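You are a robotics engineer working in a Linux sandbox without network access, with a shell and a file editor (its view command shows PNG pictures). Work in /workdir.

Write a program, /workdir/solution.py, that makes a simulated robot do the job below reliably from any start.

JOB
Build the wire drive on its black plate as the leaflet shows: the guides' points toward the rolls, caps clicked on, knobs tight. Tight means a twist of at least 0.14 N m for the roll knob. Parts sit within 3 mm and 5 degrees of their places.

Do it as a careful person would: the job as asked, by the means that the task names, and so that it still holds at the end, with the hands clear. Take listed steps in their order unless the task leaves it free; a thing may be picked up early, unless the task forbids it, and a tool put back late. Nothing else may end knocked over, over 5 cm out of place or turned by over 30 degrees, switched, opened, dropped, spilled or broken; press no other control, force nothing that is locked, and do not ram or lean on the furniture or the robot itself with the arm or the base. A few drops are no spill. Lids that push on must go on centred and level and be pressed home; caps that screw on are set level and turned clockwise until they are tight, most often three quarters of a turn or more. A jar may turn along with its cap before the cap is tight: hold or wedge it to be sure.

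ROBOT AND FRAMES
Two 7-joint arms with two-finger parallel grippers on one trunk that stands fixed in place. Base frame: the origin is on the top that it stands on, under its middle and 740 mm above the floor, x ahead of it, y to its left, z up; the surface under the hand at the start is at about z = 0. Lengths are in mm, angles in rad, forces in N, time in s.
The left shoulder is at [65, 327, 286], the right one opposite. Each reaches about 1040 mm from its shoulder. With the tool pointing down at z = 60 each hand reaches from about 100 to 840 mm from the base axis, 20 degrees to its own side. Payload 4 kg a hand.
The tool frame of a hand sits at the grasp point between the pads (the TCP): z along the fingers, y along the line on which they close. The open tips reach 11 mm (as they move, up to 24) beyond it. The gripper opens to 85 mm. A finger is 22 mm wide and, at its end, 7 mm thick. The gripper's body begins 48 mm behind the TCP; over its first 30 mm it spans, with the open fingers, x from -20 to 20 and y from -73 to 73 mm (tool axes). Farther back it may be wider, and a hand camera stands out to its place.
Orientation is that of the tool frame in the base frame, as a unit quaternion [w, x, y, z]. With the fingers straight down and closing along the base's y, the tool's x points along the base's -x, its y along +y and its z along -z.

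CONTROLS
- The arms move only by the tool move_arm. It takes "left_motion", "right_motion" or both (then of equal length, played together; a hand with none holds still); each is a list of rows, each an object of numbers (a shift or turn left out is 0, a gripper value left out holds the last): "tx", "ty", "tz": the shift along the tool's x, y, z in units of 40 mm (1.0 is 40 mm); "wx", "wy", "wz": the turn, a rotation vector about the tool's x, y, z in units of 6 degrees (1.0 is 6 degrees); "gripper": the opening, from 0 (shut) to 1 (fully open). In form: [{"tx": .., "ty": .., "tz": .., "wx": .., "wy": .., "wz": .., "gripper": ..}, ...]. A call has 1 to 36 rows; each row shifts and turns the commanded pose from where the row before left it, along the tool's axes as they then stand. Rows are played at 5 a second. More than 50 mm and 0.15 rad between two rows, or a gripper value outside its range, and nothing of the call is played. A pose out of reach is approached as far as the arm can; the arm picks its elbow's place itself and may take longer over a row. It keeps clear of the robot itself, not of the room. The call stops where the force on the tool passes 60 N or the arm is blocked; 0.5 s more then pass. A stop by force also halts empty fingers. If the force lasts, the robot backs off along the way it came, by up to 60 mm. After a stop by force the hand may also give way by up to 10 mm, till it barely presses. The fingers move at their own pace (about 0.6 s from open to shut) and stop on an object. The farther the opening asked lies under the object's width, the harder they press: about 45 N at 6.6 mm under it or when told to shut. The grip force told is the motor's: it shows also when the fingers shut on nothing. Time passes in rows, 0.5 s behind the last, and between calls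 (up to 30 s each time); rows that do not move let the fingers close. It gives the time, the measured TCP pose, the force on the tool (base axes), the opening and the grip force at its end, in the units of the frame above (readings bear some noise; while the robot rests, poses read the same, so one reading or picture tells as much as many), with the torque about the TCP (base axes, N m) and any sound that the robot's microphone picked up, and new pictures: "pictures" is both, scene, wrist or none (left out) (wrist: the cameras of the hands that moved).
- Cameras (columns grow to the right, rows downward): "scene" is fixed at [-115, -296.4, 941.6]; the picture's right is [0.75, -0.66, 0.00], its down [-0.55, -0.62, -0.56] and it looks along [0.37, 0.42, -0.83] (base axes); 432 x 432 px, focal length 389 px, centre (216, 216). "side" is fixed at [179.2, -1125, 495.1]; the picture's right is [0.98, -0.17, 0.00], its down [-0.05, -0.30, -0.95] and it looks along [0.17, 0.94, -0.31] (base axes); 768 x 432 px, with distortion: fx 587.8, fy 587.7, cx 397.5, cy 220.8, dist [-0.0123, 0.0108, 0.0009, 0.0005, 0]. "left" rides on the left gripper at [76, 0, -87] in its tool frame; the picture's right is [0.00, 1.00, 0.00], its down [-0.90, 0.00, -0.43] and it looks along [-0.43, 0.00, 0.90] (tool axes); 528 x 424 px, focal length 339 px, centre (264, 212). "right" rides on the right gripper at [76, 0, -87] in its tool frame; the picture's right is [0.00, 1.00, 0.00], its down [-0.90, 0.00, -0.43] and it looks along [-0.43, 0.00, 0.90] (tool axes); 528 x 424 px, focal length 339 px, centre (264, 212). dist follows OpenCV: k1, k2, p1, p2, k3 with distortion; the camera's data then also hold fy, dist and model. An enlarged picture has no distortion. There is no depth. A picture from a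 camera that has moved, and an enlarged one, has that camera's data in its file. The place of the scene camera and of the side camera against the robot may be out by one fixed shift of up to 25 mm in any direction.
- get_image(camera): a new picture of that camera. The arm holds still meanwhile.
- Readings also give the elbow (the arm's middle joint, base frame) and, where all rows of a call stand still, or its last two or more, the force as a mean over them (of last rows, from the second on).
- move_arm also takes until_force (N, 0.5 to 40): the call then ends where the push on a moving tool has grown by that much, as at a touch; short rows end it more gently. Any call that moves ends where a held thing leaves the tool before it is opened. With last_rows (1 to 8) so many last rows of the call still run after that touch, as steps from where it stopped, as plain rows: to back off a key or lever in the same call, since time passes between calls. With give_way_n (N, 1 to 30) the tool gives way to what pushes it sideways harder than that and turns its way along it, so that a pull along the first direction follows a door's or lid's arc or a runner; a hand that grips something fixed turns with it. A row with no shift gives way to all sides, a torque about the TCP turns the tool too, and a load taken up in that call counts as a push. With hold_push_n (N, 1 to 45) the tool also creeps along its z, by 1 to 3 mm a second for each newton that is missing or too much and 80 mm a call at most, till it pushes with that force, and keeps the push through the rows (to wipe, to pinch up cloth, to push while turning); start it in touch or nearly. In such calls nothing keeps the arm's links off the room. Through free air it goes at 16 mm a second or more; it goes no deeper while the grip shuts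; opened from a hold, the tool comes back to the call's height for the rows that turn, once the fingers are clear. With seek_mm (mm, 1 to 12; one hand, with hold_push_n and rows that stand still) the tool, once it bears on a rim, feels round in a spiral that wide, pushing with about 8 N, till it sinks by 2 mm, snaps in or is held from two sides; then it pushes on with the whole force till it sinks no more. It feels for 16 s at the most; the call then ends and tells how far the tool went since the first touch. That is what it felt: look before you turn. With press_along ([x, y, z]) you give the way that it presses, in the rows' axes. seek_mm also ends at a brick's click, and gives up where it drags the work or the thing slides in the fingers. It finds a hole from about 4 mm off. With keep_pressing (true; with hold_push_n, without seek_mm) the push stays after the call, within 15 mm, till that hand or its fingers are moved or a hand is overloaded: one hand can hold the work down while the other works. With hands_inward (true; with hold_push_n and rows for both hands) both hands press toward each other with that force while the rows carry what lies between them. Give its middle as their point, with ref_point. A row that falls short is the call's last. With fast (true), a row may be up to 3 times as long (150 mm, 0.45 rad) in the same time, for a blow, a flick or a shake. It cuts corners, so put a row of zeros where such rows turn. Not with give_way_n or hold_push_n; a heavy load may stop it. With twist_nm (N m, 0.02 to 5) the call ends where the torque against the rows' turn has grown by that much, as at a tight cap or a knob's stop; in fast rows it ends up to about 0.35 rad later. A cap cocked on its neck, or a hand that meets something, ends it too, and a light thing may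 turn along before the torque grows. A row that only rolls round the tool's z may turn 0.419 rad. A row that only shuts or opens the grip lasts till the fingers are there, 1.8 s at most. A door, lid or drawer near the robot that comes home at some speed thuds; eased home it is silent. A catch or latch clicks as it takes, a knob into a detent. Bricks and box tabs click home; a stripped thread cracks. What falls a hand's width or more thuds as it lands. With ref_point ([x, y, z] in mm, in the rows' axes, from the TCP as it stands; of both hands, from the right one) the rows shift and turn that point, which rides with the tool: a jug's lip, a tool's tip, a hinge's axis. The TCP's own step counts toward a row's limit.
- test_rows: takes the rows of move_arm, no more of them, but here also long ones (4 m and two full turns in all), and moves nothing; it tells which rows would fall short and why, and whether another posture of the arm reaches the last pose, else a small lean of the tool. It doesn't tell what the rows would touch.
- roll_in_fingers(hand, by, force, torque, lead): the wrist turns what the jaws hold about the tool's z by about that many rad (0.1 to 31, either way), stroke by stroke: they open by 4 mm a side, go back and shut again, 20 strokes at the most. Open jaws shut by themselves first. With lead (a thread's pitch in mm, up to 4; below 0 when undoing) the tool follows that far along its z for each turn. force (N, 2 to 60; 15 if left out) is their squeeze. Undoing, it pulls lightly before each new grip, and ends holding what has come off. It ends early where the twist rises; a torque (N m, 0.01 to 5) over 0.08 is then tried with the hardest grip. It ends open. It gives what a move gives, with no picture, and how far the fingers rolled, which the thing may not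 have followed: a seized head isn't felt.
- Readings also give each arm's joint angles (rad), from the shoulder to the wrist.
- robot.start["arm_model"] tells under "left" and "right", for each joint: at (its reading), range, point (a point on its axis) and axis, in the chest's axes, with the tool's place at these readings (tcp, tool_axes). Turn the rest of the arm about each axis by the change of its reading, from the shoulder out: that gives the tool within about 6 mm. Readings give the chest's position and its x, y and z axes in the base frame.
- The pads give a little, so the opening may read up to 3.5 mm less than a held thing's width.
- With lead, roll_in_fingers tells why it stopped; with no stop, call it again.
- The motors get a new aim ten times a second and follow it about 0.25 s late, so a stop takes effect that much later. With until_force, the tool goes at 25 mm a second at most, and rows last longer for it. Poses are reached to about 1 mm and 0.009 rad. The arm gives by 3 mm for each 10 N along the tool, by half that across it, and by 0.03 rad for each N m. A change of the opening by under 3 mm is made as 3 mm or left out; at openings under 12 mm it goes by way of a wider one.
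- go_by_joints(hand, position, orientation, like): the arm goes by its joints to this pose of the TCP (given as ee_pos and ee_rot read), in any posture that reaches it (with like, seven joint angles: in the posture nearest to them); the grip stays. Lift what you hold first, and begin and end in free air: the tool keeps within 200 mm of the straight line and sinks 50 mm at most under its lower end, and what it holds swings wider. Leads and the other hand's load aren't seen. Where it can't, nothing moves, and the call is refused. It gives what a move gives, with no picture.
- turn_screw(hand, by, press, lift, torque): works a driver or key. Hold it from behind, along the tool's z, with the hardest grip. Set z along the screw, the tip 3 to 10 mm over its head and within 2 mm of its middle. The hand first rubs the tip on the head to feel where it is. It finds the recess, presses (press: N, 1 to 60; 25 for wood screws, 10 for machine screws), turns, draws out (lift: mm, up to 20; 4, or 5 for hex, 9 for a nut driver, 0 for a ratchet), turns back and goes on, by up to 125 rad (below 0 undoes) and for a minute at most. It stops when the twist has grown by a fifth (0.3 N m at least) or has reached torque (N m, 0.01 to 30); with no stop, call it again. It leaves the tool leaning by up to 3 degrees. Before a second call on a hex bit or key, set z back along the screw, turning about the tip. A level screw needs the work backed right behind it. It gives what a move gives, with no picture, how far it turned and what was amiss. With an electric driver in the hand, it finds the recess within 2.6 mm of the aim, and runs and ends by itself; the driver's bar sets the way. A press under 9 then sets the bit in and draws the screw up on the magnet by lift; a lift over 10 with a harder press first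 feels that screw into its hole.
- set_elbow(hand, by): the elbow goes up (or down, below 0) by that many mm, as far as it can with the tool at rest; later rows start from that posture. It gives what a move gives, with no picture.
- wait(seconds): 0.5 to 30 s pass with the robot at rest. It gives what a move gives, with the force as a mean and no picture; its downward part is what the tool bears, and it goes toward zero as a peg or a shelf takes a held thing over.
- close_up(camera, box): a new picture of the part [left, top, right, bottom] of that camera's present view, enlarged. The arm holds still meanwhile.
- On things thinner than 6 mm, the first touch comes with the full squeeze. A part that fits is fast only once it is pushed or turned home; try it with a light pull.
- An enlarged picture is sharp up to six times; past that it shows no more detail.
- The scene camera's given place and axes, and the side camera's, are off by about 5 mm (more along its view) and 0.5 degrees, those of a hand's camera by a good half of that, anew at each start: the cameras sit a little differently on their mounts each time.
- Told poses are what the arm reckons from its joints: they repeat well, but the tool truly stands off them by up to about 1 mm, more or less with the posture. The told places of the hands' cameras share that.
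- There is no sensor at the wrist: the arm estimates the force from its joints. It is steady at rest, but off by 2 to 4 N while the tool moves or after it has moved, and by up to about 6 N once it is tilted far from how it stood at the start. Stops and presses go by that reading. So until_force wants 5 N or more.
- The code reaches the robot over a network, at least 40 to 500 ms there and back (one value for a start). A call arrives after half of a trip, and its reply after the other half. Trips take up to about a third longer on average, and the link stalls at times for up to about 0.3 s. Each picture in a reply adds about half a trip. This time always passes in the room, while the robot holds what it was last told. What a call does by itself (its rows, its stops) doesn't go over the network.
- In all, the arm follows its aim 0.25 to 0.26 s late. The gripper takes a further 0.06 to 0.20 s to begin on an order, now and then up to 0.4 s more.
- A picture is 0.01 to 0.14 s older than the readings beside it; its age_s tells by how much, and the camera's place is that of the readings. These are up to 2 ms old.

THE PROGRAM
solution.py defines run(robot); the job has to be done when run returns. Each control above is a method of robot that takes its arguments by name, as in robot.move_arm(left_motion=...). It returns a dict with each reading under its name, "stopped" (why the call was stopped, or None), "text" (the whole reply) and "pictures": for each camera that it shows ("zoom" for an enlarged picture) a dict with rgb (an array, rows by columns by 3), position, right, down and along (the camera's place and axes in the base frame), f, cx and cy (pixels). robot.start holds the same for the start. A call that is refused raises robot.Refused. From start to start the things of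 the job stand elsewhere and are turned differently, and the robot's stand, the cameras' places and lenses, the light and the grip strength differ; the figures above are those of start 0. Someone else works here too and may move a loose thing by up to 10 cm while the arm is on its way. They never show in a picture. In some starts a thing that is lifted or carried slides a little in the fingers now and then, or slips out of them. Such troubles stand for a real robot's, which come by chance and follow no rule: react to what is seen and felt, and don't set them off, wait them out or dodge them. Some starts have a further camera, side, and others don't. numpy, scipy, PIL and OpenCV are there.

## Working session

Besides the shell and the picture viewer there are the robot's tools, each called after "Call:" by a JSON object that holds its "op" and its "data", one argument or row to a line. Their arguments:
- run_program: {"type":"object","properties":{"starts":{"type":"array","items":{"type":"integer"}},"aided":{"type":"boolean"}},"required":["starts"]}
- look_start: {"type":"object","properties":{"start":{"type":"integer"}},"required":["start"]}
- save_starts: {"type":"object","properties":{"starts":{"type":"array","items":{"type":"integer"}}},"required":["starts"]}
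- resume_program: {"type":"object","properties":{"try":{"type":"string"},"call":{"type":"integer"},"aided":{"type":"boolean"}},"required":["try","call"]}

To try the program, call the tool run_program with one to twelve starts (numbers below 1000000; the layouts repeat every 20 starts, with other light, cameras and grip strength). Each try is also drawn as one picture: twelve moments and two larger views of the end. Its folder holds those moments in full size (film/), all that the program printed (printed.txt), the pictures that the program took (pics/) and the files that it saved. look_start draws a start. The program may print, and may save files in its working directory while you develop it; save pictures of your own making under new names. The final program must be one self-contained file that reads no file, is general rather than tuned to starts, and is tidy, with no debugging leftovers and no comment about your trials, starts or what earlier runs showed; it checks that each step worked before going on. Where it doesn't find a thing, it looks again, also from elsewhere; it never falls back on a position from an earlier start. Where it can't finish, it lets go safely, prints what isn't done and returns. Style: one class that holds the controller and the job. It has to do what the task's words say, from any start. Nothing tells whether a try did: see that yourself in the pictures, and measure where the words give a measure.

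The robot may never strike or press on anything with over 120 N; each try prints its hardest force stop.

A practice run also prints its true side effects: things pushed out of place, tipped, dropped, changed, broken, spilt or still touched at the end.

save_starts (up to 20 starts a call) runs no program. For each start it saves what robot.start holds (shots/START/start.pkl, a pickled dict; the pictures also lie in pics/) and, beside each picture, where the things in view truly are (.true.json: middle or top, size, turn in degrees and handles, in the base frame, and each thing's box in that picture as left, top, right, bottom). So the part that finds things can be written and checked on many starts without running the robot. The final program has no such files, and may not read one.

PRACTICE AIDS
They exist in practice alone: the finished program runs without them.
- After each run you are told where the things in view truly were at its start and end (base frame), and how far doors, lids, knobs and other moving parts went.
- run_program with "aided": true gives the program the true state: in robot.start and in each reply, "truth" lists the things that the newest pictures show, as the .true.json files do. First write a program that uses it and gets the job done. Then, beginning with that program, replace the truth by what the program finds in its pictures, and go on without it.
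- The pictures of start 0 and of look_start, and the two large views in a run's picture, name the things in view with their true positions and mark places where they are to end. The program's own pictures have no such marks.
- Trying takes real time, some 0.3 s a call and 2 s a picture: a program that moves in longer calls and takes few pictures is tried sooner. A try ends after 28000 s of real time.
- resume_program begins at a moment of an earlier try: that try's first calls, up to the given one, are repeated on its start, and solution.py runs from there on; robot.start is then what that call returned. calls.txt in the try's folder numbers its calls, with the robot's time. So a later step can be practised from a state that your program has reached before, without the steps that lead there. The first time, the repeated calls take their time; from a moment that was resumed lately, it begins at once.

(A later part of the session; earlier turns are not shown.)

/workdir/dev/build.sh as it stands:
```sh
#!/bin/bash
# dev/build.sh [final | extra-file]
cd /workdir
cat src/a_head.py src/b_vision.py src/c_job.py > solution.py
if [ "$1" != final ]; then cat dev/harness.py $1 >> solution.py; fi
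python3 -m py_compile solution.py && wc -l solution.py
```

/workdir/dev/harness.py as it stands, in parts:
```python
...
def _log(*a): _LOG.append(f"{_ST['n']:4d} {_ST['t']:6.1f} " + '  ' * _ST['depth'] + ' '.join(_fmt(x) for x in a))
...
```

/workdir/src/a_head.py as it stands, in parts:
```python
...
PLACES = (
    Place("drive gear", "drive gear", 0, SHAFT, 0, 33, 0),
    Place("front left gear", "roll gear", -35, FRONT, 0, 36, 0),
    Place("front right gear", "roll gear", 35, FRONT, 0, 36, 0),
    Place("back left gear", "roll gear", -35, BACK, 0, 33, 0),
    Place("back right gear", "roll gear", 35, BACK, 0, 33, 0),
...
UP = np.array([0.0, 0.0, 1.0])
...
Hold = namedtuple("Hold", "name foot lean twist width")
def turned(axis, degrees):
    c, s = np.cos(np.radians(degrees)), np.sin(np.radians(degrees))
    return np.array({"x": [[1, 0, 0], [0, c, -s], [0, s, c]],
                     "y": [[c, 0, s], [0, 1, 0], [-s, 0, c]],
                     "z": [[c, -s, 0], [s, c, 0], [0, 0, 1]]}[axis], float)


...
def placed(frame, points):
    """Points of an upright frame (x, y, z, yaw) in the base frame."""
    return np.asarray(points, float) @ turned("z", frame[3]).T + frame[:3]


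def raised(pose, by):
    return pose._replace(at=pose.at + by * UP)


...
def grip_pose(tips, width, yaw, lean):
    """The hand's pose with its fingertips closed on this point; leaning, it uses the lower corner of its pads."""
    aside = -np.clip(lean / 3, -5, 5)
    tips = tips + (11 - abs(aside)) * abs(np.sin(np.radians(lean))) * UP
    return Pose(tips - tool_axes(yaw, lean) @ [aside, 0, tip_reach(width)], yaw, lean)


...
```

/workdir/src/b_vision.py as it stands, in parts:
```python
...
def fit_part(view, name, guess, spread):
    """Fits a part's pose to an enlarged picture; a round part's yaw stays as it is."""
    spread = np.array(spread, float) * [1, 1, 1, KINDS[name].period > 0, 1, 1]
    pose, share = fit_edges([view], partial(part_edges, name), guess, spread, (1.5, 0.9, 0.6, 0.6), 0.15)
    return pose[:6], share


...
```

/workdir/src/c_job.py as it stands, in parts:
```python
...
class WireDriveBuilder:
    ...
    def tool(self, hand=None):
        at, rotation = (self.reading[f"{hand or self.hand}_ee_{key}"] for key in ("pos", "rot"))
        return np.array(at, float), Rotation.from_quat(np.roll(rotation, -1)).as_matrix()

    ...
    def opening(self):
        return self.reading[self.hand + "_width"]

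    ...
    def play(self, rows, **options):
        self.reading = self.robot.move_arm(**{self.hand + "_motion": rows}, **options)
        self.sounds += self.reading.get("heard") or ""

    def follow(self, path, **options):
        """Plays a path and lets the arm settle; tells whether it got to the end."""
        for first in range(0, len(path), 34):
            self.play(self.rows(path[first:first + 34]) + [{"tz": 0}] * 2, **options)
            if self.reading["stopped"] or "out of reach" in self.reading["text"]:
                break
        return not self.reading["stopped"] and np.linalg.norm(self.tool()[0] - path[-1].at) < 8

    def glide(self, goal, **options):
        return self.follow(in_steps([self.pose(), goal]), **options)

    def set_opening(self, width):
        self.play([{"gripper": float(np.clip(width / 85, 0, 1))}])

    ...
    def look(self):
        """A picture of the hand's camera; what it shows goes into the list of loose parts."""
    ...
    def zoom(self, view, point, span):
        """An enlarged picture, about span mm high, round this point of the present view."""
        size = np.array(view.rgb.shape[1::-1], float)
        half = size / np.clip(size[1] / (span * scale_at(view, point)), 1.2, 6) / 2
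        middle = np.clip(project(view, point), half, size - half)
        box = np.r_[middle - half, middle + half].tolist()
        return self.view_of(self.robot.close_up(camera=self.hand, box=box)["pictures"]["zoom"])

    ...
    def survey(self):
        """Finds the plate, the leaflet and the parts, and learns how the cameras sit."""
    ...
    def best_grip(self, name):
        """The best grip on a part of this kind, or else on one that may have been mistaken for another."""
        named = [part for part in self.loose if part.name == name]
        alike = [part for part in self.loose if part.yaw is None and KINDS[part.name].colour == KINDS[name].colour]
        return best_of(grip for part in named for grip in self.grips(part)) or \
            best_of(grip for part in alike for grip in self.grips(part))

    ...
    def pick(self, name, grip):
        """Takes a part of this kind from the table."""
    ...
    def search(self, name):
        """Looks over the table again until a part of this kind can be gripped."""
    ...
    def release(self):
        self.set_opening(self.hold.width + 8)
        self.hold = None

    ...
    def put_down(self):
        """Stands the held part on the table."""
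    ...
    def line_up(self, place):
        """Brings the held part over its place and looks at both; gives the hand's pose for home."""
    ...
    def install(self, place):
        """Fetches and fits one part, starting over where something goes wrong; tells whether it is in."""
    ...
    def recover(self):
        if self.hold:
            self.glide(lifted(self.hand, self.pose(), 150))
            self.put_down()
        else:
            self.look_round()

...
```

View /tmp/m.png

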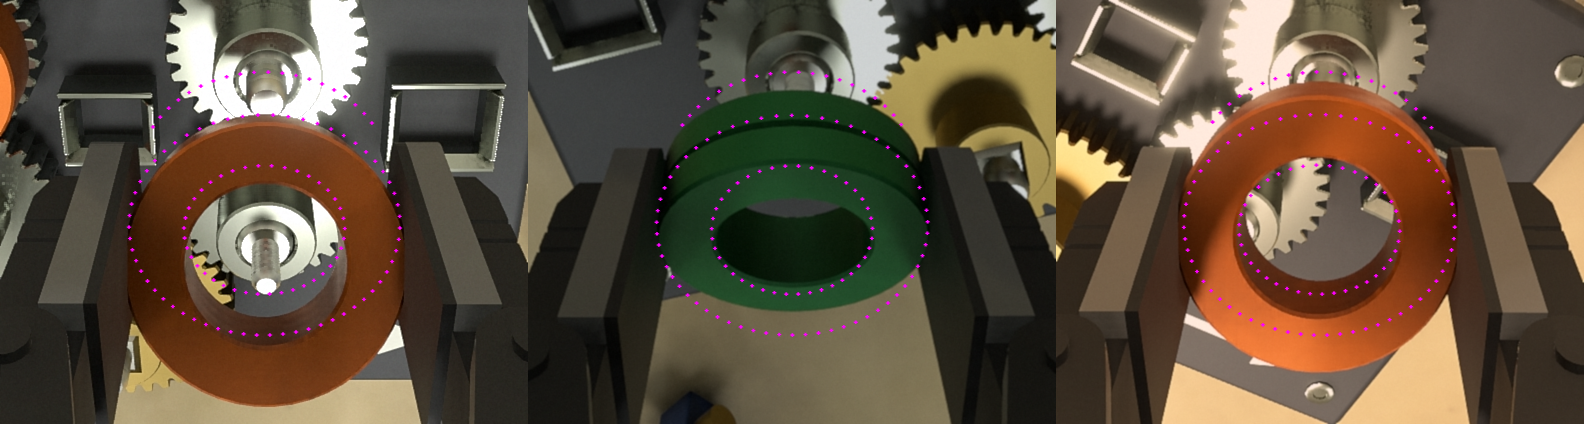

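```bash
cd /workdir; cat > dev/pushes.py <<'E'
import re,sys,glob,numpy as np
np.set_printoptions(suppress=True,precision=1,linewidth=200,sign=' ',floatmode='fixed')
pat=sys.argv[1]; only=len(sys.argv)>3
tot=0;seek=0
for f in sorted(glob.glob(f'/workdir/runs/{sys.argv[2]}*/log.txt')):
    L=open(f).read().split('\n')
    for i,l in enumerate(L):
        m=re.search(r'PUSH_HOME P\(([-0-9.]+),([-0-9.]+),([-0-9.]+),y([-0-9.]+),l([-0-9.]+)\) (.*)',l)
        if m and re.search(pat,m[6]):
            h=np.array([float(m[k]) for k in (1,2,3)]); yaw=np.radians(float(m[4])); R=np.array([[np.cos(yaw),-np.sin(yaw),0],[np.sin(yaw),np.cos(yaw),0],[0,0,1]])
            out=[];j=i+1;sk=False
            while not re.search(r'\d +(= |!!)',L[j]):
                p=re.search(r'> move (\w) \d+ (\{.*?\})? ?\[([-0-9. ]+)\] F \[([-0-9. ]+)\]',L[j])
                if p:
                    d=(np.array(p[3].split(),float)-h)@R; tag='S' if p[2] and 'seek' in p[2] else 'U' if p[2] and 'until' in p[2] else 'H' if p[2] else ''
                    sk|=tag=='S'
                    out.append(f"{tag}{d[0]:.1f},{d[1]:.1f},{d[2]:.1f}"+('!' if 'stopped' in L[j] else '')+(f" f{float(p[4].split()[2]):.0f}" if tag=='U' else ''))
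                j+=1
            tot+=1; seek+=sk
            if sk or not only: print(f.split('/')[-2][4:].replace('start','s'),l.split()[0],m[6][:12],' | '.join(out),L[j].split()[-1][0])
print(seek,'of',tot)
E
python3 dev/pushes.py roll 015; for k in gear guide cap knob; do python3 dev/pushes.py "$k\$" 015 x; done
```

```text
s10 163 left plain r 0.7,-0.9,32.3 | -0.6,0.5,26.7 | U0.4,-0.7,0.0 f5 | H0.4,-0.7,0.0 T
s10 182 right plain  0.5,-0.4,32.4 | -0.6,-0.8,26.8 | U-0.2,0.6,-0.3 f2 | H-0.3,0.5,-0.3 T
s10 201 left grooved 0.5,0.0,34.8 | -0.1,0.4,30.2 | U-0.4,0.1,13.1! f0 | S-0.3,0.3,-0.1! | H-0.4,0.4,-0.2 T
s10 237 right groove 0.4,-0.1,34.7 | 0.1,0.2,30.2 | U-0.8,0.2,12.7! f-0 | S0.0,0.7,-0.5! | H-0.4,0.9,-0.5 T
s11 190 left plain r -0.2,0.0,32.7 | 0.3,0.1,25.9 | U-0.2,0.5,13.3! f2 | S-0.8,-0.6,-0.6! | H-0.8,-0.4,-0.6 T
s11 226 right plain  -0.5,0.4,32.2 | 0.5,-0.4,27.3 | U-0.3,-0.6,13.8! f1 | S0.0,-1.4,-0.9 | H-0.3,-1.4,-1.2 T
s11 246 left grooved -0.0,0.6,34.6 | 0.3,-0.1,30.2 | U-0.5,-0.5,12.8! f1 | S0.6,0.4,-0.6! | H0.5,0.4,-0.6 T
s11 270 right groove -0.0,-0.7,34.7 | 0.0,-0.1,30.0 | U-0.3,-0.1,0.2 f4 | H-0.3,-0.2,0.1 T
s12 176 left plain r -0.2,0.5,31.4 | -0.0,0.2,27.4 | U0.1,0.1,12.7! f0 | S0.0,-1.1,-0.3 | H-0.1,-1.1,-0.4 T
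s12 212 right plain  -0.3,-0.1,31.4 | -0.2,0.5,27.2 | U0.2,-0.8,0.2 f1 | H0.2,-0.6,0.1 T
s12 231 left grooved 0.2,0.6,35.1 | -0.6,-0.3,29.9 | U1.0,-0.5,13.5! f2 | S-1.6,0.1,-0.1! | H-1.6,0.1,-0.1 T
s12 255 right groove -0.2,-0.0,34.7 | 0.1,0.6,30.3 | U-0.1,-0.2,13.4! f2 | S0.2,-0.7,-0.3! | H0.1,-0.8,-0.4 T
s13 166 left plain r -0.4,-0.0,31.8 | 0.2,-0.1,27.6 | U0.3,-0.9,13.4! f-0 | S0.4,1.4,-0.1! | H0.4,1.3,-0.2 T
s13 190 right plain  -0.4,0.4,31.7 | 0.5,-0.4,26.9 | U-0.3,0.0,13.3! f0 | S0.3,-0.2,5.3! | H0.4,0.0,4.5 F
s13 199 right plain  0.1,-0.2,31.9 | 0.4,0.7,27.2 | U-0.3,0.4,5.2! f-1 | S1.4,-0.2,-0.9! | H1.4,-0.2,-1.0 T
s13 219 left grooved -0.1,-0.2,35.3 | -0.1,-0.7,29.8 | U0.3,0.0,-0.1! f0 | H0.3,0.0,-0.1 T
s13 238 right groove -0.2,0.1,34.6 | -0.3,0.1,30.4 | U0.2,0.0,-0.1 f1 | H0.2,0.0,-0.1 T
s14 199 left plain r -1.1,-0.3,32.5 | 0.6,0.7,27.0 | U0.8,-0.4,13.2! f2 | S1.5,1.0,-0.4! | H1.5,1.0,-0.4 T
s14 250 right plain  -0.1,-0.7,32.1 | 0.5,0.6,27.0 | U-0.5,-0.4,12.8! f-0 | S0.7,0.1,-1.1! | H-0.2,0.4,-1.0 T
s14 270 left grooved -0.3,0.2,34.8 | 0.8,0.2,30.4 | U-0.7,0.2,13.3! f1 | S1.3,0.5,0.0! | H1.3,0.5,-0.1 T
s14 291 right groove 0.0,0.0,35.0 | -0.2,0.4,30.3 | U-0.2,-0.1,13.1! f-0 | S1.4,-0.2,-0.8! | H1.3,0.1,-0.6 T
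s15 193 left plain r 0.5,0.1,32.6 | -1.0,0.6,26.5 | U0.4,-0.0,-0.1 f2 | H0.0,-0.1,-0.6 T
s15 212 right plain  0.7,-0.0,32.6 | -0.1,0.4,26.9 | U-1.3,-0.4,9.3! f-0 | S-0.1,0.2,4.7! | H-0.2,0.1,4.6 F
s16 163 left plain r -0.5,0.4,32.1 | -0.2,0.1,27.0 | U0.3,-0.3,0.1 f3 | H0.3,-0.3,0.0 T
s16 186 right plain  0.1,0.4,32.0 | -0.2,-0.6,26.5 | U-0.1,-1.3,13.8! f2 | S-0.0,-0.1,-0.4! | H-0.1,-0.5,-0.4 T
s16 209 left grooved 0.1,0.8,35.7 | -0.2,-0.7,29.6 | U0.5,0.1,13.1! f1 | S0.1,0.6,-1.0! | H0.2,0.1,-1.1 T
s16 229 right groove 0.4,-0.2,35.9 | -0.3,0.2,29.1 | U0.1,-0.4,0.0 f0 | H0.2,-0.5,0.0 T
s5 209 left plain r 0.1,-0.1,31.6 | -0.3,-1.0,26.6 | U0.3,0.3,-0.2 f1 | H0.4,0.4,-0.3 T
s5 228 right plain  0.1,0.3,31.7 | 0.4,-0.0,27.2 | U-0.3,0.2,12.7! f-1 | S0.7,-0.2,5.1! | H0.7,-0.0,4.5 F
s5 237 right plain  -0.1,-0.4,32.3 | -0.2,-0.4,26.2 | U-0.1,-0.0,13.1! f-0 | S-0.1,-0.5,-1.4! | H-0.3,-0.7,-1.4 T
s5 257 left grooved 0.2,-0.0,34.8 | 0.1,0.3,30.4 | U0.1,0.5,0.0 f2 | H0.1,0.5,0.0 T
s5 280 right groove -0.1,0.3,35.0 | 0.1,0.3,29.7 | U-0.2,-0.3,12.6! f1 | S-1.5,0.2,-1.5! | H-1.4,0.1,-1.5 T
s6 196 left plain r -0.1,-0.3,32.5 | 0.4,-0.1,27.2 | U-0.3,0.1,12.4! f-0 | S1.1,0.5,-2.0! | H1.1,0.4,-2.0 T
s6 216 right plain  -0.2,-0.8,32.2 | 0.4,0.0,27.6 | U-2.1,0.2,9.4! f-0 | S-4.7,0.2,6.3 | H-8.0,0.4,2.2 F
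s7 183 left plain r -0.4,0.5,32.1 | 0.3,-0.3,26.7 | U-0.4,0.3,0.4 f4 | H-0.6,0.2,0.1 T
s7 202 right plain  0.4,-0.6,32.2 | -0.8,0.5,26.6 | U-0.2,-0.6,12.7! f-0 | S1.2,0.6,-1.5! | H1.0,0.6,-1.5 T
s7 222 left grooved 0.1,0.0,35.0 | 0.4,0.1,29.4 | U-0.6,-0.3,13.1! f-0 | S0.8,0.7,-1.2! | H0.8,0.7,-1.3 T
s7 242 right groove -0.7,0.0,35.1 | 0.5,0.1,30.1 | U0.2,0.4,12.8! f0 | S-0.8,0.4,-1.2! | H-0.8,0.4,-1.2 T
s8 169 left plain r 0.1,0.2,32.3 | 0.4,0.1,27.1 | U0.2,-0.6,13.2! f0 | S-1.2,0.8,-0.7! | H-1.2,0.8,-0.7 T
s8 193 right plain  -0.6,-0.1,32.0 | 0.9,-0.4,27.5 | U0.3,0.3,13.3! f-1 | S0.4,-0.2,-0.1! | H0.3,-0.4,-0.1 T
s8 213 left grooved -0.1,-0.2,34.7 | -0.1,-0.1,30.4 | U0.2,-0.1,13.1! f-0 | S0.2,-1.6,-0.2! | H0.1,-1.6,-0.3 T
s8 233 right groove -0.1,0.3,34.3 | 0.1,-0.5,30.4 | U0.1,-0.1,0.0 f4 | H0.1,-0.2,-0.1 T
s9 164 left plain r -0.0,0.1,32.2 | -0.3,-0.1,27.1 | U0.1,0.3,12.7! f-1 | S0.6,-0.2,-1.6 | H0.7,-0.3,-1.8 T
s9 188 right plain  -0.4,-0.0,31.4 | 0.6,0.6,27.3 | U-0.2,-0.1,13.3! f1 | S1.1,1.3,-0.2! | H1.1,1.3,-0.3 T
s9 208 left grooved -0.3,0.1,34.8 | 0.3,-0.3,30.4 | U0.3,-1.0,13.5! f1 | S2.9,-0.1,9.2! | H3.1,-0.3,9.0 F
32 of 45
s6 175 back right g -0.0,0.5,42.1 | -0.2,0.3,37.5 | U0.8,-0.4,23.9! f-3 | S-0.3,1.0,-1.8 | H-0.3,1.0,-1.8 T
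1 of 60
0 of 27
0 of 27
s12 401 left knob -0.8,0.0,21.3 | 0.3,0.3,16.4 | U-0.1,-0.1,10.8! f-1 | S-0.7,0.4,6.6! | H-0.7,0.3,6.5 T
1 of 18
```

```bash
cd /workdir; for s in 11 14; do grep -n -m1 "held thing" -B4 -A40 runs/015_start$s/log.txt | sed 's/ j [-0-9. ]*//' | grep -vE "get_image|close_up|TRAVEL" | cut -c1-190 | head -36; echo; done;  grep -h "fit_edges" -A1 runs/015*/log.txt | grep -B1 "= H" | grep fit_e | awk '{print}' | python3 -c "
import sys,re
for l in sys.stdin:
    sh=float(l.split()[-1])
    if sh>0.85: print(l.strip()[:150])
" | head -30
```

```text
174-  98  159.8     > move l 4  [475.1 435.0 65.8] F [-0.8 0.9 0.3] w 30.0
175-  99  161.9     > move l 3 {'until_force': 12} [474.1 435.5 36.5] F [-0.3 1.3 1.3] w 30.0
176- 100  162.9     > move l 1  [474.2 435.7 36.9] F [0.0 1.0 0.5] w 21.9
177- 100  162.9     FORGET <roll gear [474.8 435.5]>
178: 101  163.9     > move l 4  [474.9 434.9 105.9] F [-1.3 0.1 -0.5] w 0.0{'stopped': 'stopped in row 4 (left hand): the held thing left the tool; the comman'}
179- 101  163.9     !! the roll gear slipped out of the fingers
180- 101  163.9   RECOVER
181- 101  163.9     LOOK_ROUND
183- 102  166.1         > move l 8  [474.6 465.1 228.9] F [-1.0 1.1 0.3] w 0.0
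185- 103  166.1   PICK roll gear G(19.4,<roll gear [478.9 435.6]>,left,P(478.9,435.6,36.2,y90.0,l0.0),21.8,31.8)
186- 104  168.0     > move l 1  [474.6 465.1 228.7] F [-1.0 1.2 0.4] w 32.1
188- 105  170.2       > move l 8  [478.6 435.6 105.9] F [0.0 1.4 0.5] w 32.1
189- 105  170.2     INSPECT <roll gear [478.9 435.6]>
192- 107  170.2       fit_edges roll gear [478.87 435.07  -0.05   0.     0.     0.  ] d [ 0.17  0.29 -0.05  0.    0.    0.  ] share 0.87
193- 107  170.2       fit_edges middle guide [481.52 432.58  -0.    64.49   0.     0.  ] d [-0.18 -0.39 -0.   -1.51  0.    0.  ] share 0.55
194- 107  170.2       fit_edges knob [477.8  435.63   0.01   0.     0.     0.  ] d [-0.31 -0.34  0.01  0.    0.    0.  ] share 0.39
195- 107  170.2       = True
197- 108  172.2       > move l 3  [479.6 435.3 105.9] F [-0.2 1.4 0.2] w 32.1
198- 109  173.3     > move l 3  [478.6 435.1 66.9] F [-0.3 0.3 0.4] w 32.1
199- 110  175.5     > move l 3 {'until_force': 12} [478.7 435.0 35.9] F [-0.8 0.5 0.2] w 32.1
200- 111  176.7     > move l 1  [478.8 435.0 35.9] F [-0.8 0.5 0.1] w 0.0
201- 112  177.9     > move l 1  [478.8 435.0 35.9] F [-0.8 0.5 0.1] w 32.1
202- 113  179.2     > move l 4  [478.6 434.4 106.7] F [-0.3 0.8 -0.8] w 32.1
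203- 113  179.2     !! the fingers missed the roll gear
204- 113  179.2   RECOVER
205- 113  179.2     LOOK_ROUND
207- 114  181.4         > move l 8  [477.9 465.2 229.0] F [-1.0 0.2 -0.2] w 32.1
209- 115  181.4       FORGET <roll gear [478.9 435.1]>
210- 115  181.4   PICK roll gear G(19.6,<roll gear [425.4 434.7]>,left,P(425.4,434.7,36.2,y90.0,l0.0),21.8,31.8)
212- 116  184.4       > move l 8  [426.1 433.9 105.8] F [0.2 1.6 -0.5] w 32.1
213- 116  184.4     INSPECT <roll gear [425.4 434.7]>
216- 118  184.4       fit_edges roll gear [426.03 433.74  -0.04   0.     0.     0.  ] d [-0.22  0.32 -0.04  0.    0.    0.  ] share 0.90
217- 118  184.4       fit_edges middle guide [424.09 429.66  -0.   115.27   0.     0.  ] d [ 0.25  0.43 -0.    1.27  0.    0.  ] share 0.44
218- 118  184.4       fit_edges knob [430.88 427.25   0.     0.     0.     0.  ] d [-0.16 -0.17  0.    0.    0.    0.  ] share 0.49

425- 217  398.6     > move l 4  [282.6 -369.7 57.2] F [0.7 -0.5 0.7] w 50.4
426- 218  400.9     > move l 3 {'until_force': 12} [283.2 -370.1 27.1] F [0.9 0.7 0.3] w 50.4
427- 219  402.6     > move l 1  [283.2 -370.2 27.5] F [0.7 0.4 0.0] w 40.0
428- 219  402.6     FORGET <plain roll [ 283.2 -370.5]>
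429: 220  403.8     > move l 4  [283.1 -369.0 97.0] F [0.6 0.7 1.5] w 17.6{'stopped': 'stopped in row 4 (left hand): the held thing left the tool; the comman'}
430- 220  403.8     !! the plain roll slipped out of the fingers
431- 220  403.8   RECOVER
432- 220  403.8     LOOK_ROUND
434- 221  405.8         > move l 6  [268.2 -343.9 229.9] F [-0.2 -0.7 2.1] w 0.0
436- 222  405.8   PICK plain roll G(6.9,<plain roll [ 282.1 -373.6]>,left,P(281.8,-373.0,27.2,y120.0,l12.0),40,50)
437- 223  407.9     > move l 1  [268.3 -344.0 229.5] F [-0.3 -0.7 2.1] w 49.6
439- 224  409.9       > move l 6  [282.1 -372.3 96.9] F [0.3 0.7 1.1] w 49.6
440- 224  409.9     INSPECT <plain roll [ 282.1 -373.6]>
443- 226  409.9       fit_edges plain roll [ 281.71 -373.48    0.06    0.      0.      0.  ] d [-0.15 -0.13  0.06  0.    0.    0.  ] share 1.00
444- 226  409.9       = True
446- 227  412.3       > move l 3  [281.2 -372.9 98.0] F [0.0 0.6 0.3] w 49.6
447- 228  413.9     > move l 4  [281.5 -373.3 56.7] F [0.4 0.7 0.2] w 49.6
448- 229  416.2     > move l 3 {'until_force': 12} [281.5 -372.8 27.5] F [1.3 0.7 1.0] w 49.6
449- 230  417.9     > move l 1  [281.5 -372.8 27.7] F [1.3 0.7 1.1] w 39.6
450- 230  417.9     FORGET <plain roll [ 281.7 -373.5]>
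451- 231  419.4     > move l 4  [280.6 -372.8 96.6] F [-0.1 0.5 -1.2] w 39.6
452- 231  419.4     = H(plain roll,[-5.03  0.   27.25],l11.9,t-120.0,w39.6)
453- 231  419.4   PUT_DOWN
455- 232  423.7       > move l 17  [279.5 60.8 97.3] F [1.3 -0.6 0.1] w 39.6
457- 233  423.7     MEASURE_HOLD view
459- 234  423.7       fit_edges plain roll [   4.99    0.23  -27.21 -120.      0.    -11.84] d [-0.04  0.23  0.04  0.    0.    0.06] share 0.95
460- 234  423.7       fit_edges plain roll [   5.32    0.23  -27.56 -120.      0.    -11.7 ] d [-0.02  0.23  1.15  0.    0.    0.2 ] share 0.90
461- 234  423.7       = H(plain roll,[-4.99  0.23 27.21],l11.8,t-120.0,w39.6)
463- 235  425.9       > move l 3  [279.4 60.6 96.9] F [1.4 -0.3 0.5] w 39.6
464- 236  427.5     > move l 4  [279.5 60.5 42.5] F [1.3 0.6 -0.2] w 39.6
465- 237  429.2     > move l 3 {'until_force': 6} [280.4 60.7 27.5] F [0.5 0.8 1.1] w 39.6{'stopped': 'stopped in row 2 (left hand): the force on the tool changed by as much'}
466- 238  430.8     > move l 1  [280.4 60.7 27.4] F [0.3 0.4 0.7] w 47.6
467- 239  432.3     > move l 4  [280.2 60.4 97.7] F [0.6 -0.1 0.4] w 47.6
468- 239  432.3   PICK plain roll G(19.8,<plain roll [280.  60.]>,left,P(280.0,60.0,25.4,y120.0,l0.0),40,50)

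63  107.6         fit_edges drive gear [ -0.13   0.28 -36.64 291.57   0.    -0.13] d [ 0.   -0.32  1.56  0.1   0.   -0.15] share 0.96
82  132.4         fit_edges roll gear [ -0.15   0.32 -36.33 195.     0.     0.13] d [ 0.01 -0.28  1.87  0.    0.    0.13] share 0.91
101  157.1         fit_edges roll gear [  0.19   0.14 -36.81 165.     0.     0.11] d [-0.    0.14  0.99  0.    0.   -0.21] share 0.87
143  223.2         fit_edges roll gear [  -0.56   -0.39  -37.11 -180.      0.      0.22] d [ 0.01 -0.39  1.19  0.    0.    0.22] share 0.91
163  249.1         fit_edges plain roll [   0.09   -0.38  -25.58 -180.      0.      0.63] d [-0.    0.22  1.32  0.    0.    0.51] share 0.97
182  276.1         fit_edges plain roll [ -0.04  -0.51 -26.09 -60.     0.     0.2 ] d [-0.    0.09  0.91  0.    0.    0.2 ] share 0.86
201  301.8         fit_edges grooved roll [   0.56   -0.29  -26.61 -135.      0.     -0.13] d [-0.01 -0.29  0.89  0.    0.    0.29] share 1.00
237  351.3         fit_edges grooved roll [   0.29   -0.51  -26.16 -120.      0.      0.36] d [-0.01  0.09  1.14  0.    0.    0.38] share 0.98
260  397.3         fit_edges inlet guide [  0.18   0.19 -51.69 180.     0.     0.57] d [0.02 0.19 0.91 0.   0.   0.39] share 0.97
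280  426.1       fit_edges middle guide [ 10.26   0.23 -53.43 270.     0.   -11.63] d [0.   0.23 0.52 0.   0.   0.29] share 0.92
296  446.9         fit_edges middle guide [ -0.66   0.14 -51.74 270.     0.     0.47] d [0.01 0.14 2.01 0.   0.   0.37] share 1.00
336  499.9         fit_edges cap [  0.23   0.08 -27.29 270.     0.     0.5 ] d [0.03 0.68 1.51 0.   0.   0.26] share 0.98
359  543.1         fit_edges cap [  0.12  -0.48 -28.35  15.     0.    -0.13] d [0.   0.12 0.75 0.   0.   0.09] share 0.98
379  567.1         fit_edges cap [  0.07  -0.4  -26.95 -60.     0.    -0.27] d [0.01 0.2  1.55 0.   0.   0.07] share 1.00
398  590.1         fit_edges knob [  0.6   -0.45 -41.67 -60.     0.    -0.53] d [ 0.    0.15  0.92  0.    0.   -0.28] share 0.93
422  810.7         fit_edges knob [  0.06   0.13 -40.33 315.     0.    -0.07] d [ 0.02  0.13  1.47  0.    0.   -0.18] share 0.99
66  119.3         fit_edges drive gear [ -0.07  -0.17 -36.15 -45.97   0.    -0.27] d [ 0.   -0.17  1.55  0.58  0.   -0.17] share 0.98
85  142.0         fit_edges roll gear [ -0.05  -0.1  -36.71 -45.     0.    -0.41] d [ 0.   -0.1   1.49  0.    0.   -0.15] share 0.86
190  286.1         fit_edges plain roll [  -0.25   -0.31  -25.88 -210.      0.      0.37] d [-0.01 -0.31  1.32  0.    0.    0.23] share 0.99
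210  318.1       fit_edges plain roll [   5.71   -0.03  -27.26 -105.      0.    -12.27] d [-0.03 -0.03  0.97  0.    0.   -0.12] share 0.89
226  336.9         fit_edges plain roll [  0.68  -0.14 -25.91 -90.     0.     0.28] d [-0.01 -0.14  1.08  0.    0.    0.28] share 1.00
270  422.8         fit_edges grooved roll [  0.58   0.1  -25.31 285.     0.     0.25] d [-0.    0.1   1.39  0.    0.    0.34] share 0.93
290  450.6         fit_edges inlet guide [ -0.45   0.05 -57.2  360.     0.     0.53] d [-0.    0.05 -0.45  0.    0.    0.49] share 0.93
336  513.7         fit_edges middle guide [  0.15  -0.01 -51.17  90.     0.    -0.03] d [ 0.01 -0.01  1.43  0.    0.    0.23] share 1.00
357  542.4         fit_edges outlet guide [  0.93   0.2  -57.34 540.     0.     0.08] d [-0.   -0.4  -0.05  0.    0.    0.44] share 0.97
377  568.4         fit_edges cap [  0.12   0.14 -26.69  90.     0.    -0.17] d [0.01 0.14 2.01 0.   0.   0.08] share 1.00
396  592.6         fit_edges cap [  0.23   0.13 -27.52  90.     0.     0.04] d [0.01 0.13 1.07 0.   0.   0.12] share 1.00
415  613.9         fit_edges cap [ -0.24   0.14 -27.57  90.     0.     0.34] d [0.02 0.14 1.63 0.   0.   0.17] share 0.98
434  637.0         fit_edges knob [  0.11   0.12 -41.25  90.     0.     0.03] d [0.   0.12 1.05 0.   0.   0.11] share 0.97
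455  832.6         fit_edges knob [ -0.14   0.11 -40.09 210.     0.    -0.24] d [ 0.04  0.11  1.7   0.    0.   -0.19] share 0.93Traceback (most recent call last):
  File "<string>", line 5, in <module>
    if sh>0.85: print(l.strip()[:150])
                ~~~~~^^^^^^^^^^^^^^^^^
BrokenPipeError: [Errno 32] Broken pipe
```

```bash
cd /workdir; cat > /tmp/x2.py <<'E'
def _trial(b, place, force, seek, res):
    home = b.line_up(place)
    top = home.at[2] + 14
    start = raised(home, 14 + 3)
    b.glide(raised(start, 5)); b.glide(start)
    path = [raised(start, -0.8 * k) for k in range(1, 24)]
    b.follow(path, until_force=5)
    z1 = b.pose().at[2] - home.at[2]; t0 = b.reading['t']; z2 = z1
    if z1 > 2:
        b.play([{"tz": 0}] * 4, hold_push_n=force, seek_mm=seek)
        z2 = b.pose().at[2] - home.at[2]
    t1 = b.reading['t'] - t0
    d = (b.pose().at - home.at) @ turned('z', home.yaw)
    hold = b.hold
    b.release()
    b.glide(raised(b.pose(), 62 - place.z - z2))
    foot = placed(b.plate, place[2:5])
    close = b.zoom(b.look(), foot + 8 * UP, 70)
    pose, share = fit_part(close, place.kind, np.r_[foot, 0, 0, 0], [1, 1, 1, 3, 0, 0])
    ok = share > 0.7 and abs(pose[2] - foot[2]) < 1.5
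    res.append(f"{force}/{seek} z1 {z1:.1f} z2 {z2:.1f} d {d[0]:.1f},{d[1]:.1f} t {t1:.0f} sh {share:.2f} {'ok' if ok else 'BAD'}")
    _log('TRIAL', res[-1])
    z = 0 if ok else 11
    yaw = home.yaw
    g = grip_pose(foot + (z + 3.5) * UP, 40, yaw, 0)
    b.glide(raised(g, 20)); b.glide(g, until_force=10); b.set_opening(0)
    at, axes = b.tool()
    b.hold = Hold(place.kind, (foot + z * UP - at) @ axes * [1, 0, 1], b.pose().lean, 0, b.opening())
    b.follow([raised(b.pose(), 2 * k) for k in range(1, 10)]); b.glide(raised(g, 50))
_MAIN = '''
b.survey(); res=[]
b.install(PLACES[1]); b.install(PLACES[3])
place = PLACES[5] if int(b.robot.start['right_ee_pos'][0]*10) % 2 else PLACES[7]
for _ in range(4):
    try:
        b.pick(place.kind, b.best_grip(place.kind) or b.search(place.kind))
        if abs(b.hold.lean) > 6: b.put_down(); continue
        break
    except RuntimeError: b.recover()
try:
    for k in range(24):
        _trial(b, place, *[(8,3),(5,2),(8,1.5)][k%3], res)
except RuntimeError as e: res.append('END '+str(e))
open('trials.txt','w').write(place.kind+'\\n'+'\\n'.join(res)+'\\n')
'''
E
dev/build.sh /tmp/x2.py
```

```text
1356 solution.py
```

Call:
{"op": "run_program", "data": {
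  "starts": [6,9,15,13,5,14]
}}

```text
start 6: the program ran to its end; ended at 249 s after 166 calls; force stops 0; side effects: wd roll3 is still touched; picture: runs/016_start6/film.png
truly, at the start (base frame, mm): drive gear middle [287.0, 296.0, 12.0], turned 134.0 degrees; roll gear middle [142.0, 373.0, 12.0], turned 104.0 degrees; grooved feed roll middle [294.0, -361.0, 7.0], turned -108.0 degrees; roll gear middle [110.0, 58.0, 12.0], turned 19.0 degrees; grooved feed roll middle [182.0, -135.0, 7.0], turned -106.0 degrees; roll gear middle [259.0, 402.0, 12.0], turned 52.0 degrees; plain feed roll middle [136.0, -39.0, 7.0], turned 94.0 degrees; roll gear middle [410.0, 197.0, 12.0], turned -98.0 degrees; plain feed roll middle [223.0, 34.0, 7.0], turned 82.0 degrees; inlet wire guide middle [487.0, 337.0, 21.0], turned 79.0 degrees; middle wire guide middle [319.0, 187.0, 21.0], turned -52.0 degrees; outlet wire guide middle [516.0, 425.0, 21.0], turned -48.0 degrees; roll knob middle [436.0, 137.0, 14.0], turned 50.0 degrees; roll knob middle [363.0, -160.0, 14.0], turned 110.0 degrees; axle cap middle [224.0, -254.0, 8.0], turned -100.0 degrees; axle cap middle [374.0, -239.0, 8.0], turned -97.0 degrees
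truly, at the end (base frame, mm): drive gear middle [287.0, 296.0, 12.0], turned 134.0 degrees; roll gear middle [142.0, 373.0, 12.0], turned 104.0 degrees; grooved feed roll middle [294.0, -361.0, 7.0], turned -108.0 degrees; roll gear middle [364.0, 75.0, 62.0], turned -28.0 degrees; grooved feed roll middle [182.0, -135.0, 7.0], turned -106.0 degrees; roll gear middle [259.0, 402.0, 12.0], turned 52.0 degrees; plain feed roll middle [136.0, -39.0, 7.0], turned 94.0 degrees; roll gear middle [324.0, 75.0, 62.0], turned -98.0 degrees; plain feed roll middle [366.0, 75.0, 114.0], turned 78.0 degrees; inlet wire guide middle [487.0, 337.0, 21.0], turned 79.0 degrees; middle wire guide middle [319.0, 187.0, 21.0], turned -52.0 degrees; outlet wire guide middle [516.0, 425.0, 21.0], turned -48.0 degrees; roll knob middle [436.0, 137.0, 14.0], turned 50.0 degrees; roll knob middle [363.0, -160.0, 14.0], turned 110.0 degrees; axle cap middle [224.0, -254.0, 8.0], turned -100.0 degrees; axle cap middle [374.0, -239.0, 8.0], turned -97.0 degrees
calls 166 t 249.1 cpu 10 troubles [" the plain roll doesn't show in the fingers as it should", " the plain roll doesn't show in the fingers as it should"]

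start 9: the program ran to its end; ended at 434 s after 254 calls; force stops 0; side effects: wd plate is still touched; picture: runs/016_start9/film.png
truly, at the start (base frame, mm): drive gear middle [298.0, 284.0, 12.0], turned 66.0 degrees; roll gear middle [266.0, -218.0, 12.0], turned 151.0 degrees; grooved feed roll middle [292.0, -300.0, 7.0], turned -98.0 degrees; roll gear middle [227.0, 255.0, 12.0], turned 4.0 degrees; grooved feed roll middle [516.0, -34.0, 7.0], turned 113.0 degrees; roll gear middle [622.0, 301.0, 12.0], turned -140.0 degrees; plain feed roll middle [232.0, -47.0, 7.0], turned -147.0 degrees; roll gear middle [275.0, 75.0, 12.0], turned 38.0 degrees; plain feed roll middle [513.0, -384.0, 7.0], turned -77.0 degrees; inlet wire guide middle [211.0, 110.0, 21.0], turned 122.0 degrees; middle wire guide middle [466.0, 342.0, 21.0], turned -174.0 degrees; outlet wire guide middle [148.0, 345.0, 21.0], turned -90.0 degrees; roll knob middle [379.0, -223.0, 14.0], turned -165.0 degrees; roll knob middle [312.0, -137.0, 14.0], turned 55.0 degrees; axle cap middle [205.0, -386.0, 8.0], turned 129.0 degrees; axle cap middle [455.0, -245.0, 8.0], turned -106.0 degrees
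truly, at the end (base frame, mm): drive gear middle [298.0, 284.0, 12.0], turned 66.0 degrees; roll gear middle [266.0, -218.0, 12.0], turned 151.0 degrees; grooved feed roll middle [292.0, -300.0, 7.0], turned -98.0 degrees; roll gear middle [374.0, 25.0, 62.0], turned 3.0 degrees; grooved feed roll middle [516.0, -34.0, 7.0], turned 113.0 degrees; roll gear middle [415.0, 25.0, 62.0], turned -138.0 degrees; plain feed roll middle [415.0, 25.0, 67.0], turned -146.0 degrees; roll gear middle [228.0, 48.0, 12.0], turned 39.0 degrees; plain feed roll middle [513.0, -384.0, 7.0], turned -77.0 degrees; inlet wire guide middle [211.0, 110.0, 21.0], turned 122.0 degrees; middle wire guide middle [466.0, 342.0, 21.0], turned -174.0 degrees; outlet wire guide middle [148.0, 345.0, 21.0], turned -90.0 degrees; roll knob middle [379.0, -223.0, 14.0], turned -165.0 degrees; roll knob middle [312.0, -137.0, 14.0], turned 55.0 degrees; axle cap middle [205.0, -386.0, 8.0], turned 129.0 degrees; axle cap middle [455.0, -245.0, 8.0], turned -106.0 degrees
Starting over with the back left gear: the fingers missed the roll gear.
calls 254 t 433.8 cpu 14 troubles [' the fingers missed the roll gear', ' the plain roll slipped out of the fingers']

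start 15: the program ran to its end; ended at 274 s after 151 calls; force stops 0; side effects: wd roll3 is still touched; picture: runs/016_start15/film.png
truly, at the start (base frame, mm): drive gear middle [558.0, 266.0, 12.0], turned 29.0 degrees; roll gear middle [251.0, 97.0, 12.0], turned -49.0 degrees; grooved feed roll middle [261.0, -215.0, 7.0], turned -36.0 degrees; roll gear middle [437.0, 423.0, 12.0], turned -89.0 degrees; grooved feed roll middle [189.0, -299.0, 7.0], turned -97.0 degrees; plain feed roll middle [187.0, -61.0, 7.0], turned -17.0 degrees; roll gear middle [232.0, 16.0, 12.0], turned 163.0 degrees; plain feed roll middle [377.0, -213.0, 7.0], turned -40.0 degrees; inlet wire guide middle [381.0, 172.0, 21.0], turned 58.0 degrees; middle wire guide middle [307.0, 160.0, 21.0], turned 114.0 degrees; outlet wire guide middle [337.0, 239.0, 21.0], turned 161.0 degrees; roll knob middle [197.0, -196.0, 14.0], turned -162.0 degrees; roll knob middle [482.0, -265.0, 14.0], turned -98.0 degrees; axle cap middle [213.0, -425.0, 8.0], turned -34.0 degrees; axle cap middle [352.0, -355.0, 8.0], turned -37.0 degrees; axle cap middle [361.0, -302.0, 8.0], turned 11.0 degrees
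truly, at the end (base frame, mm): drive gear middle [558.0, 266.0, 12.0], turned 29.0 degrees; roll gear middle [415.0, 25.0, 62.0], turned -34.0 degrees; grooved feed roll middle [261.0, -215.0, 7.0], turned -36.0 degrees; roll gear middle [437.0, 423.0, 12.0], turned -89.0 degrees; grooved feed roll middle [189.0, -299.0, 7.0], turned -97.0 degrees; plain feed roll middle [187.0, -61.0, 7.0], turned -17.0 degrees; roll gear middle [374.0, 25.0, 62.0], turned 163.0 degrees; plain feed roll middle [416.0, 24.0, 112.0], turned -41.0 degrees; inlet wire guide middle [381.0, 172.0, 21.0], turned 58.0 degrees; middle wire guide middle [307.0, 160.0, 21.0], turned 114.0 degrees; outlet wire guide middle [337.0, 239.0, 21.0], turned 161.0 degrees; roll knob middle [197.0, -196.0, 14.0], turned -162.0 degrees; roll knob middle [482.0, -265.0, 14.0], turned -98.0 degrees; axle cap middle [213.0, -425.0, 8.0], turned -34.0 degrees; axle cap middle [352.0, -355.0, 8.0], turned -37.0 degrees; axle cap middle [361.0, -302.0, 8.0], turned 11.0 degrees
calls 151 t 273.0 cpu 9 troubles [" the plain roll doesn't show in the fingers as it should", " the plain roll doesn't show in the fingers as it should"]

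start 13: the program ran to its end; ended at 746 s after 482 calls; force stops 0; side effects: wd roll1 is still touched; picture: runs/016_start13/film.png
truly, at the start (base frame, mm): drive gear middle [330.0, 348.0, 12.0], turned 87.0 degrees; roll gear middle [313.0, 501.0, 12.0], turned -98.0 degrees; grooved feed roll middle [279.0, -139.0, 7.0], turned -130.0 degrees; roll gear middle [547.0, 270.0, 12.0], turned 147.0 degrees; grooved feed roll middle [349.0, -143.0, 7.0], turned -87.0 degrees; roll gear middle [251.0, 26.0, 12.0], turned -62.0 degrees; plain feed roll middle [166.0, -252.0, 7.0], turned -149.0 degrees; roll gear middle [156.0, 91.0, 12.0], turned 146.0 degrees; plain feed roll middle [389.0, -245.0, 7.0], turned -119.0 degrees; inlet wire guide middle [458.0, 242.0, 21.0], turned -5.0 degrees; middle wire guide middle [401.0, 482.0, 21.0], turned -69.0 degrees; outlet wire guide middle [272.0, 232.0, 21.0], turned 123.0 degrees; roll knob middle [449.0, -57.0, 14.0], turned 92.0 degrees; roll knob middle [487.0, -206.0, 14.0], turned -71.0 degrees; axle cap middle [127.0, -74.0, 8.0], turned -70.0 degrees; axle cap middle [254.0, -39.0, 8.0], turned 78.0 degrees
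truly, at the end (base frame, mm): drive gear middle [330.0, 348.0, 12.0], turned 87.0 degrees; roll gear middle [313.0, 501.0, 12.0], turned -98.0 degrees; grooved feed roll middle [279.0, -139.0, 7.0], turned -130.0 degrees; roll gear middle [547.0, 270.0, 12.0], turned 147.0 degrees; grooved feed roll middle [372.0, 125.0, 117.0], turned -71.0 degrees; roll gear middle [414.0, 125.0, 62.0], turned -46.0 degrees; plain feed roll middle [166.0, -252.0, 7.0], turned -149.0 degrees; roll gear middle [373.0, 125.0, 62.0], turned 151.0 degrees; plain feed roll middle [389.0, -245.0, 7.0], turned -119.0 degrees; inlet wire guide middle [458.0, 242.0, 21.0], turned -5.0 degrees; middle wire guide middle [401.0, 482.0, 21.0], turned -69.0 degrees; outlet wire guide middle [272.0, 232.0, 21.0], turned 123.0 degrees; roll knob middle [449.0, -57.0, 14.0], turned 92.0 degrees; roll knob middle [487.0, -206.0, 14.0], turned -71.0 degrees; axle cap middle [127.0, -74.0, 8.0], turned -70.0 degrees; axle cap middle [254.0, -39.0, 8.0], turned 78.0 degrees
calls 482 t 746.1 cpu 20 troubles []

start 5: the program ran to its end; ended at 559 s after 372 calls; force stops 0; side effects: wd roll2 is still touched; picture: runs/016_start5/film.png
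truly, at the start (base frame, mm): drive gear middle [110.0, 174.0, 12.0], turned -155.0 degrees; roll gear middle [357.0, 376.0, 12.0], turned 36.0 degrees; grooved feed roll middle [192.0, -128.0, 7.0], turned 19.0 degrees; roll gear middle [360.0, 293.0, 12.0], turned 94.0 degrees; grooved feed roll middle [455.0, -99.0, 7.0], turned -49.0 degrees; roll gear middle [123.0, -38.0, 12.0], turned -91.0 degrees; plain feed roll middle [186.0, 85.0, 7.0], turned -43.0 degrees; roll gear middle [227.0, 401.0, 12.0], turned -161.0 degrees; plain feed roll middle [460.0, -311.0, 7.0], turned 34.0 degrees; inlet wire guide middle [187.0, 18.0, 21.0], turned 167.0 degrees; middle wire guide middle [572.0, 350.0, 21.0], turned 132.0 degrees; outlet wire guide middle [428.0, 250.0, 21.0], turned 82.0 degrees; roll knob middle [254.0, -272.0, 14.0], turned 94.0 degrees; roll knob middle [432.0, 95.0, 14.0], turned -106.0 degrees; axle cap middle [290.0, -175.0, 8.0], turned -57.0 degrees; axle cap middle [434.0, -193.0, 8.0], turned 18.0 degrees
truly, at the end (base frame, mm): drive gear middle [110.0, 174.0, 12.0], turned -155.0 degrees; roll gear middle [357.0, 376.0, 12.0], turned 36.0 degrees; grooved feed roll middle [192.0, -128.0, 7.0], turned 19.0 degrees; roll gear middle [364.0, 25.0, 62.0], turned 94.0 degrees; grooved feed roll middle [455.0, -99.0, 7.0], turned -49.0 degrees; roll gear middle [323.0, 25.0, 62.0], turned -91.0 degrees; plain feed roll middle [365.0, 25.0, 113.0], turned -20.0 degrees; roll gear middle [227.0, 401.0, 12.0], turned -161.0 degrees; plain feed roll middle [460.0, -311.0, 7.0], turned 34.0 degrees; inlet wire guide middle [187.0, 18.0, 21.0], turned 167.0 degrees; middle wire guide middle [572.0, 350.0, 21.0], turned 132.0 degrees; outlet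 wire guide middle [428.0, 250.0, 21.0], turned 82.0 degrees; roll knob middle [254.0, -272.0, 14.0], turned 94.0 degrees; roll knob middle [432.0, 95.0, 14.0], turned -106.0 degrees; axle cap middle [434.0, -193.0, 8.0], turned 18.0 degrees; axle cap middle [280.0, -422.0, 8.0], turned 17.0 degrees
calls 372 t 559.0 cpu 16 troubles [" the plain roll doesn't show in the fingers as it should", " the plain roll doesn't show in the fingers as it should"]

start 14: the program ran to its end; ended at 806 s after 474 calls; force stops 0; side effects: wd roll1 is still touched; picture: runs/016_start14/film.png
truly, at the start (base frame, mm): drive gear middle [342.0, 186.0, 12.0], turned 32.0 degrees; roll gear middle [242.0, 59.0, 12.0], turned -133.0 degrees; grooved feed roll middle [116.0, -230.0, 7.0], turned 51.0 degrees; roll gear middle [107.0, 7.0, 12.0], turned 72.0 degrees; grooved feed roll middle [147.0, -146.0, 7.0], turned 112.0 degrees; roll gear middle [206.0, 245.0, 12.0], turned 98.0 degrees; plain feed roll middle [355.0, -401.0, 7.0], turned 62.0 degrees; roll gear middle [338.0, 94.0, 12.0], turned 164.0 degrees; plain feed roll middle [283.0, -370.0, 7.0], turned 151.0 degrees; inlet wire guide middle [374.0, 324.0, 21.0], turned 131.0 degrees; middle wire guide middle [27.0, 106.0, 21.0], turned -33.0 degrees; outlet wire guide middle [255.0, 160.0, 21.0], turned 84.0 degrees; roll knob middle [251.0, -254.0, 14.0], turned -129.0 degrees; roll knob middle [183.0, -236.0, 14.0], turned 28.0 degrees; axle cap middle [469.0, -401.0, 8.0], turned 134.0 degrees; axle cap middle [302.0, -254.0, 8.0], turned -179.0 degrees
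truly, at the end (base frame, mm): drive gear middle [342.0, 186.0, 12.0], turned 32.0 degrees; roll gear middle [274.0, -75.0, 62.0], turned -131.0 degrees; grooved feed roll middle [116.0, -230.0, 7.0], turned 51.0 degrees; roll gear middle [107.0, 7.0, 12.0], turned 72.0 degrees; grooved feed roll middle [274.0, -74.0, 116.0], turned 139.0 degrees; roll gear middle [206.0, 245.0, 12.0], turned 98.0 degrees; plain feed roll middle [355.0, -401.0, 7.0], turned 62.0 degrees; roll gear middle [315.0, -75.0, 62.0], turned 179.0 degrees; plain feed roll middle [283.0, -370.0, 7.0], turned 151.0 degrees; inlet wire guide middle [374.0, 324.0, 21.0], turned 131.0 degrees; middle wire guide middle [27.0, 106.0, 21.0], turned -33.0 degrees; outlet wire guide middle [255.0, 160.0, 21.0], turned 84.0 degrees; roll knob middle [251.0, -254.0, 14.0], turned -129.0 degrees; roll knob middle [183.0, -236.0, 14.0], turned 28.0 degrees; axle cap middle [469.0, -401.0, 8.0], turned 134.0 degrees; axle cap middle [302.0, -254.0, 8.0], turned -179.0 degrees
calls 474 t 806.4 cpu 17 troubles []
```

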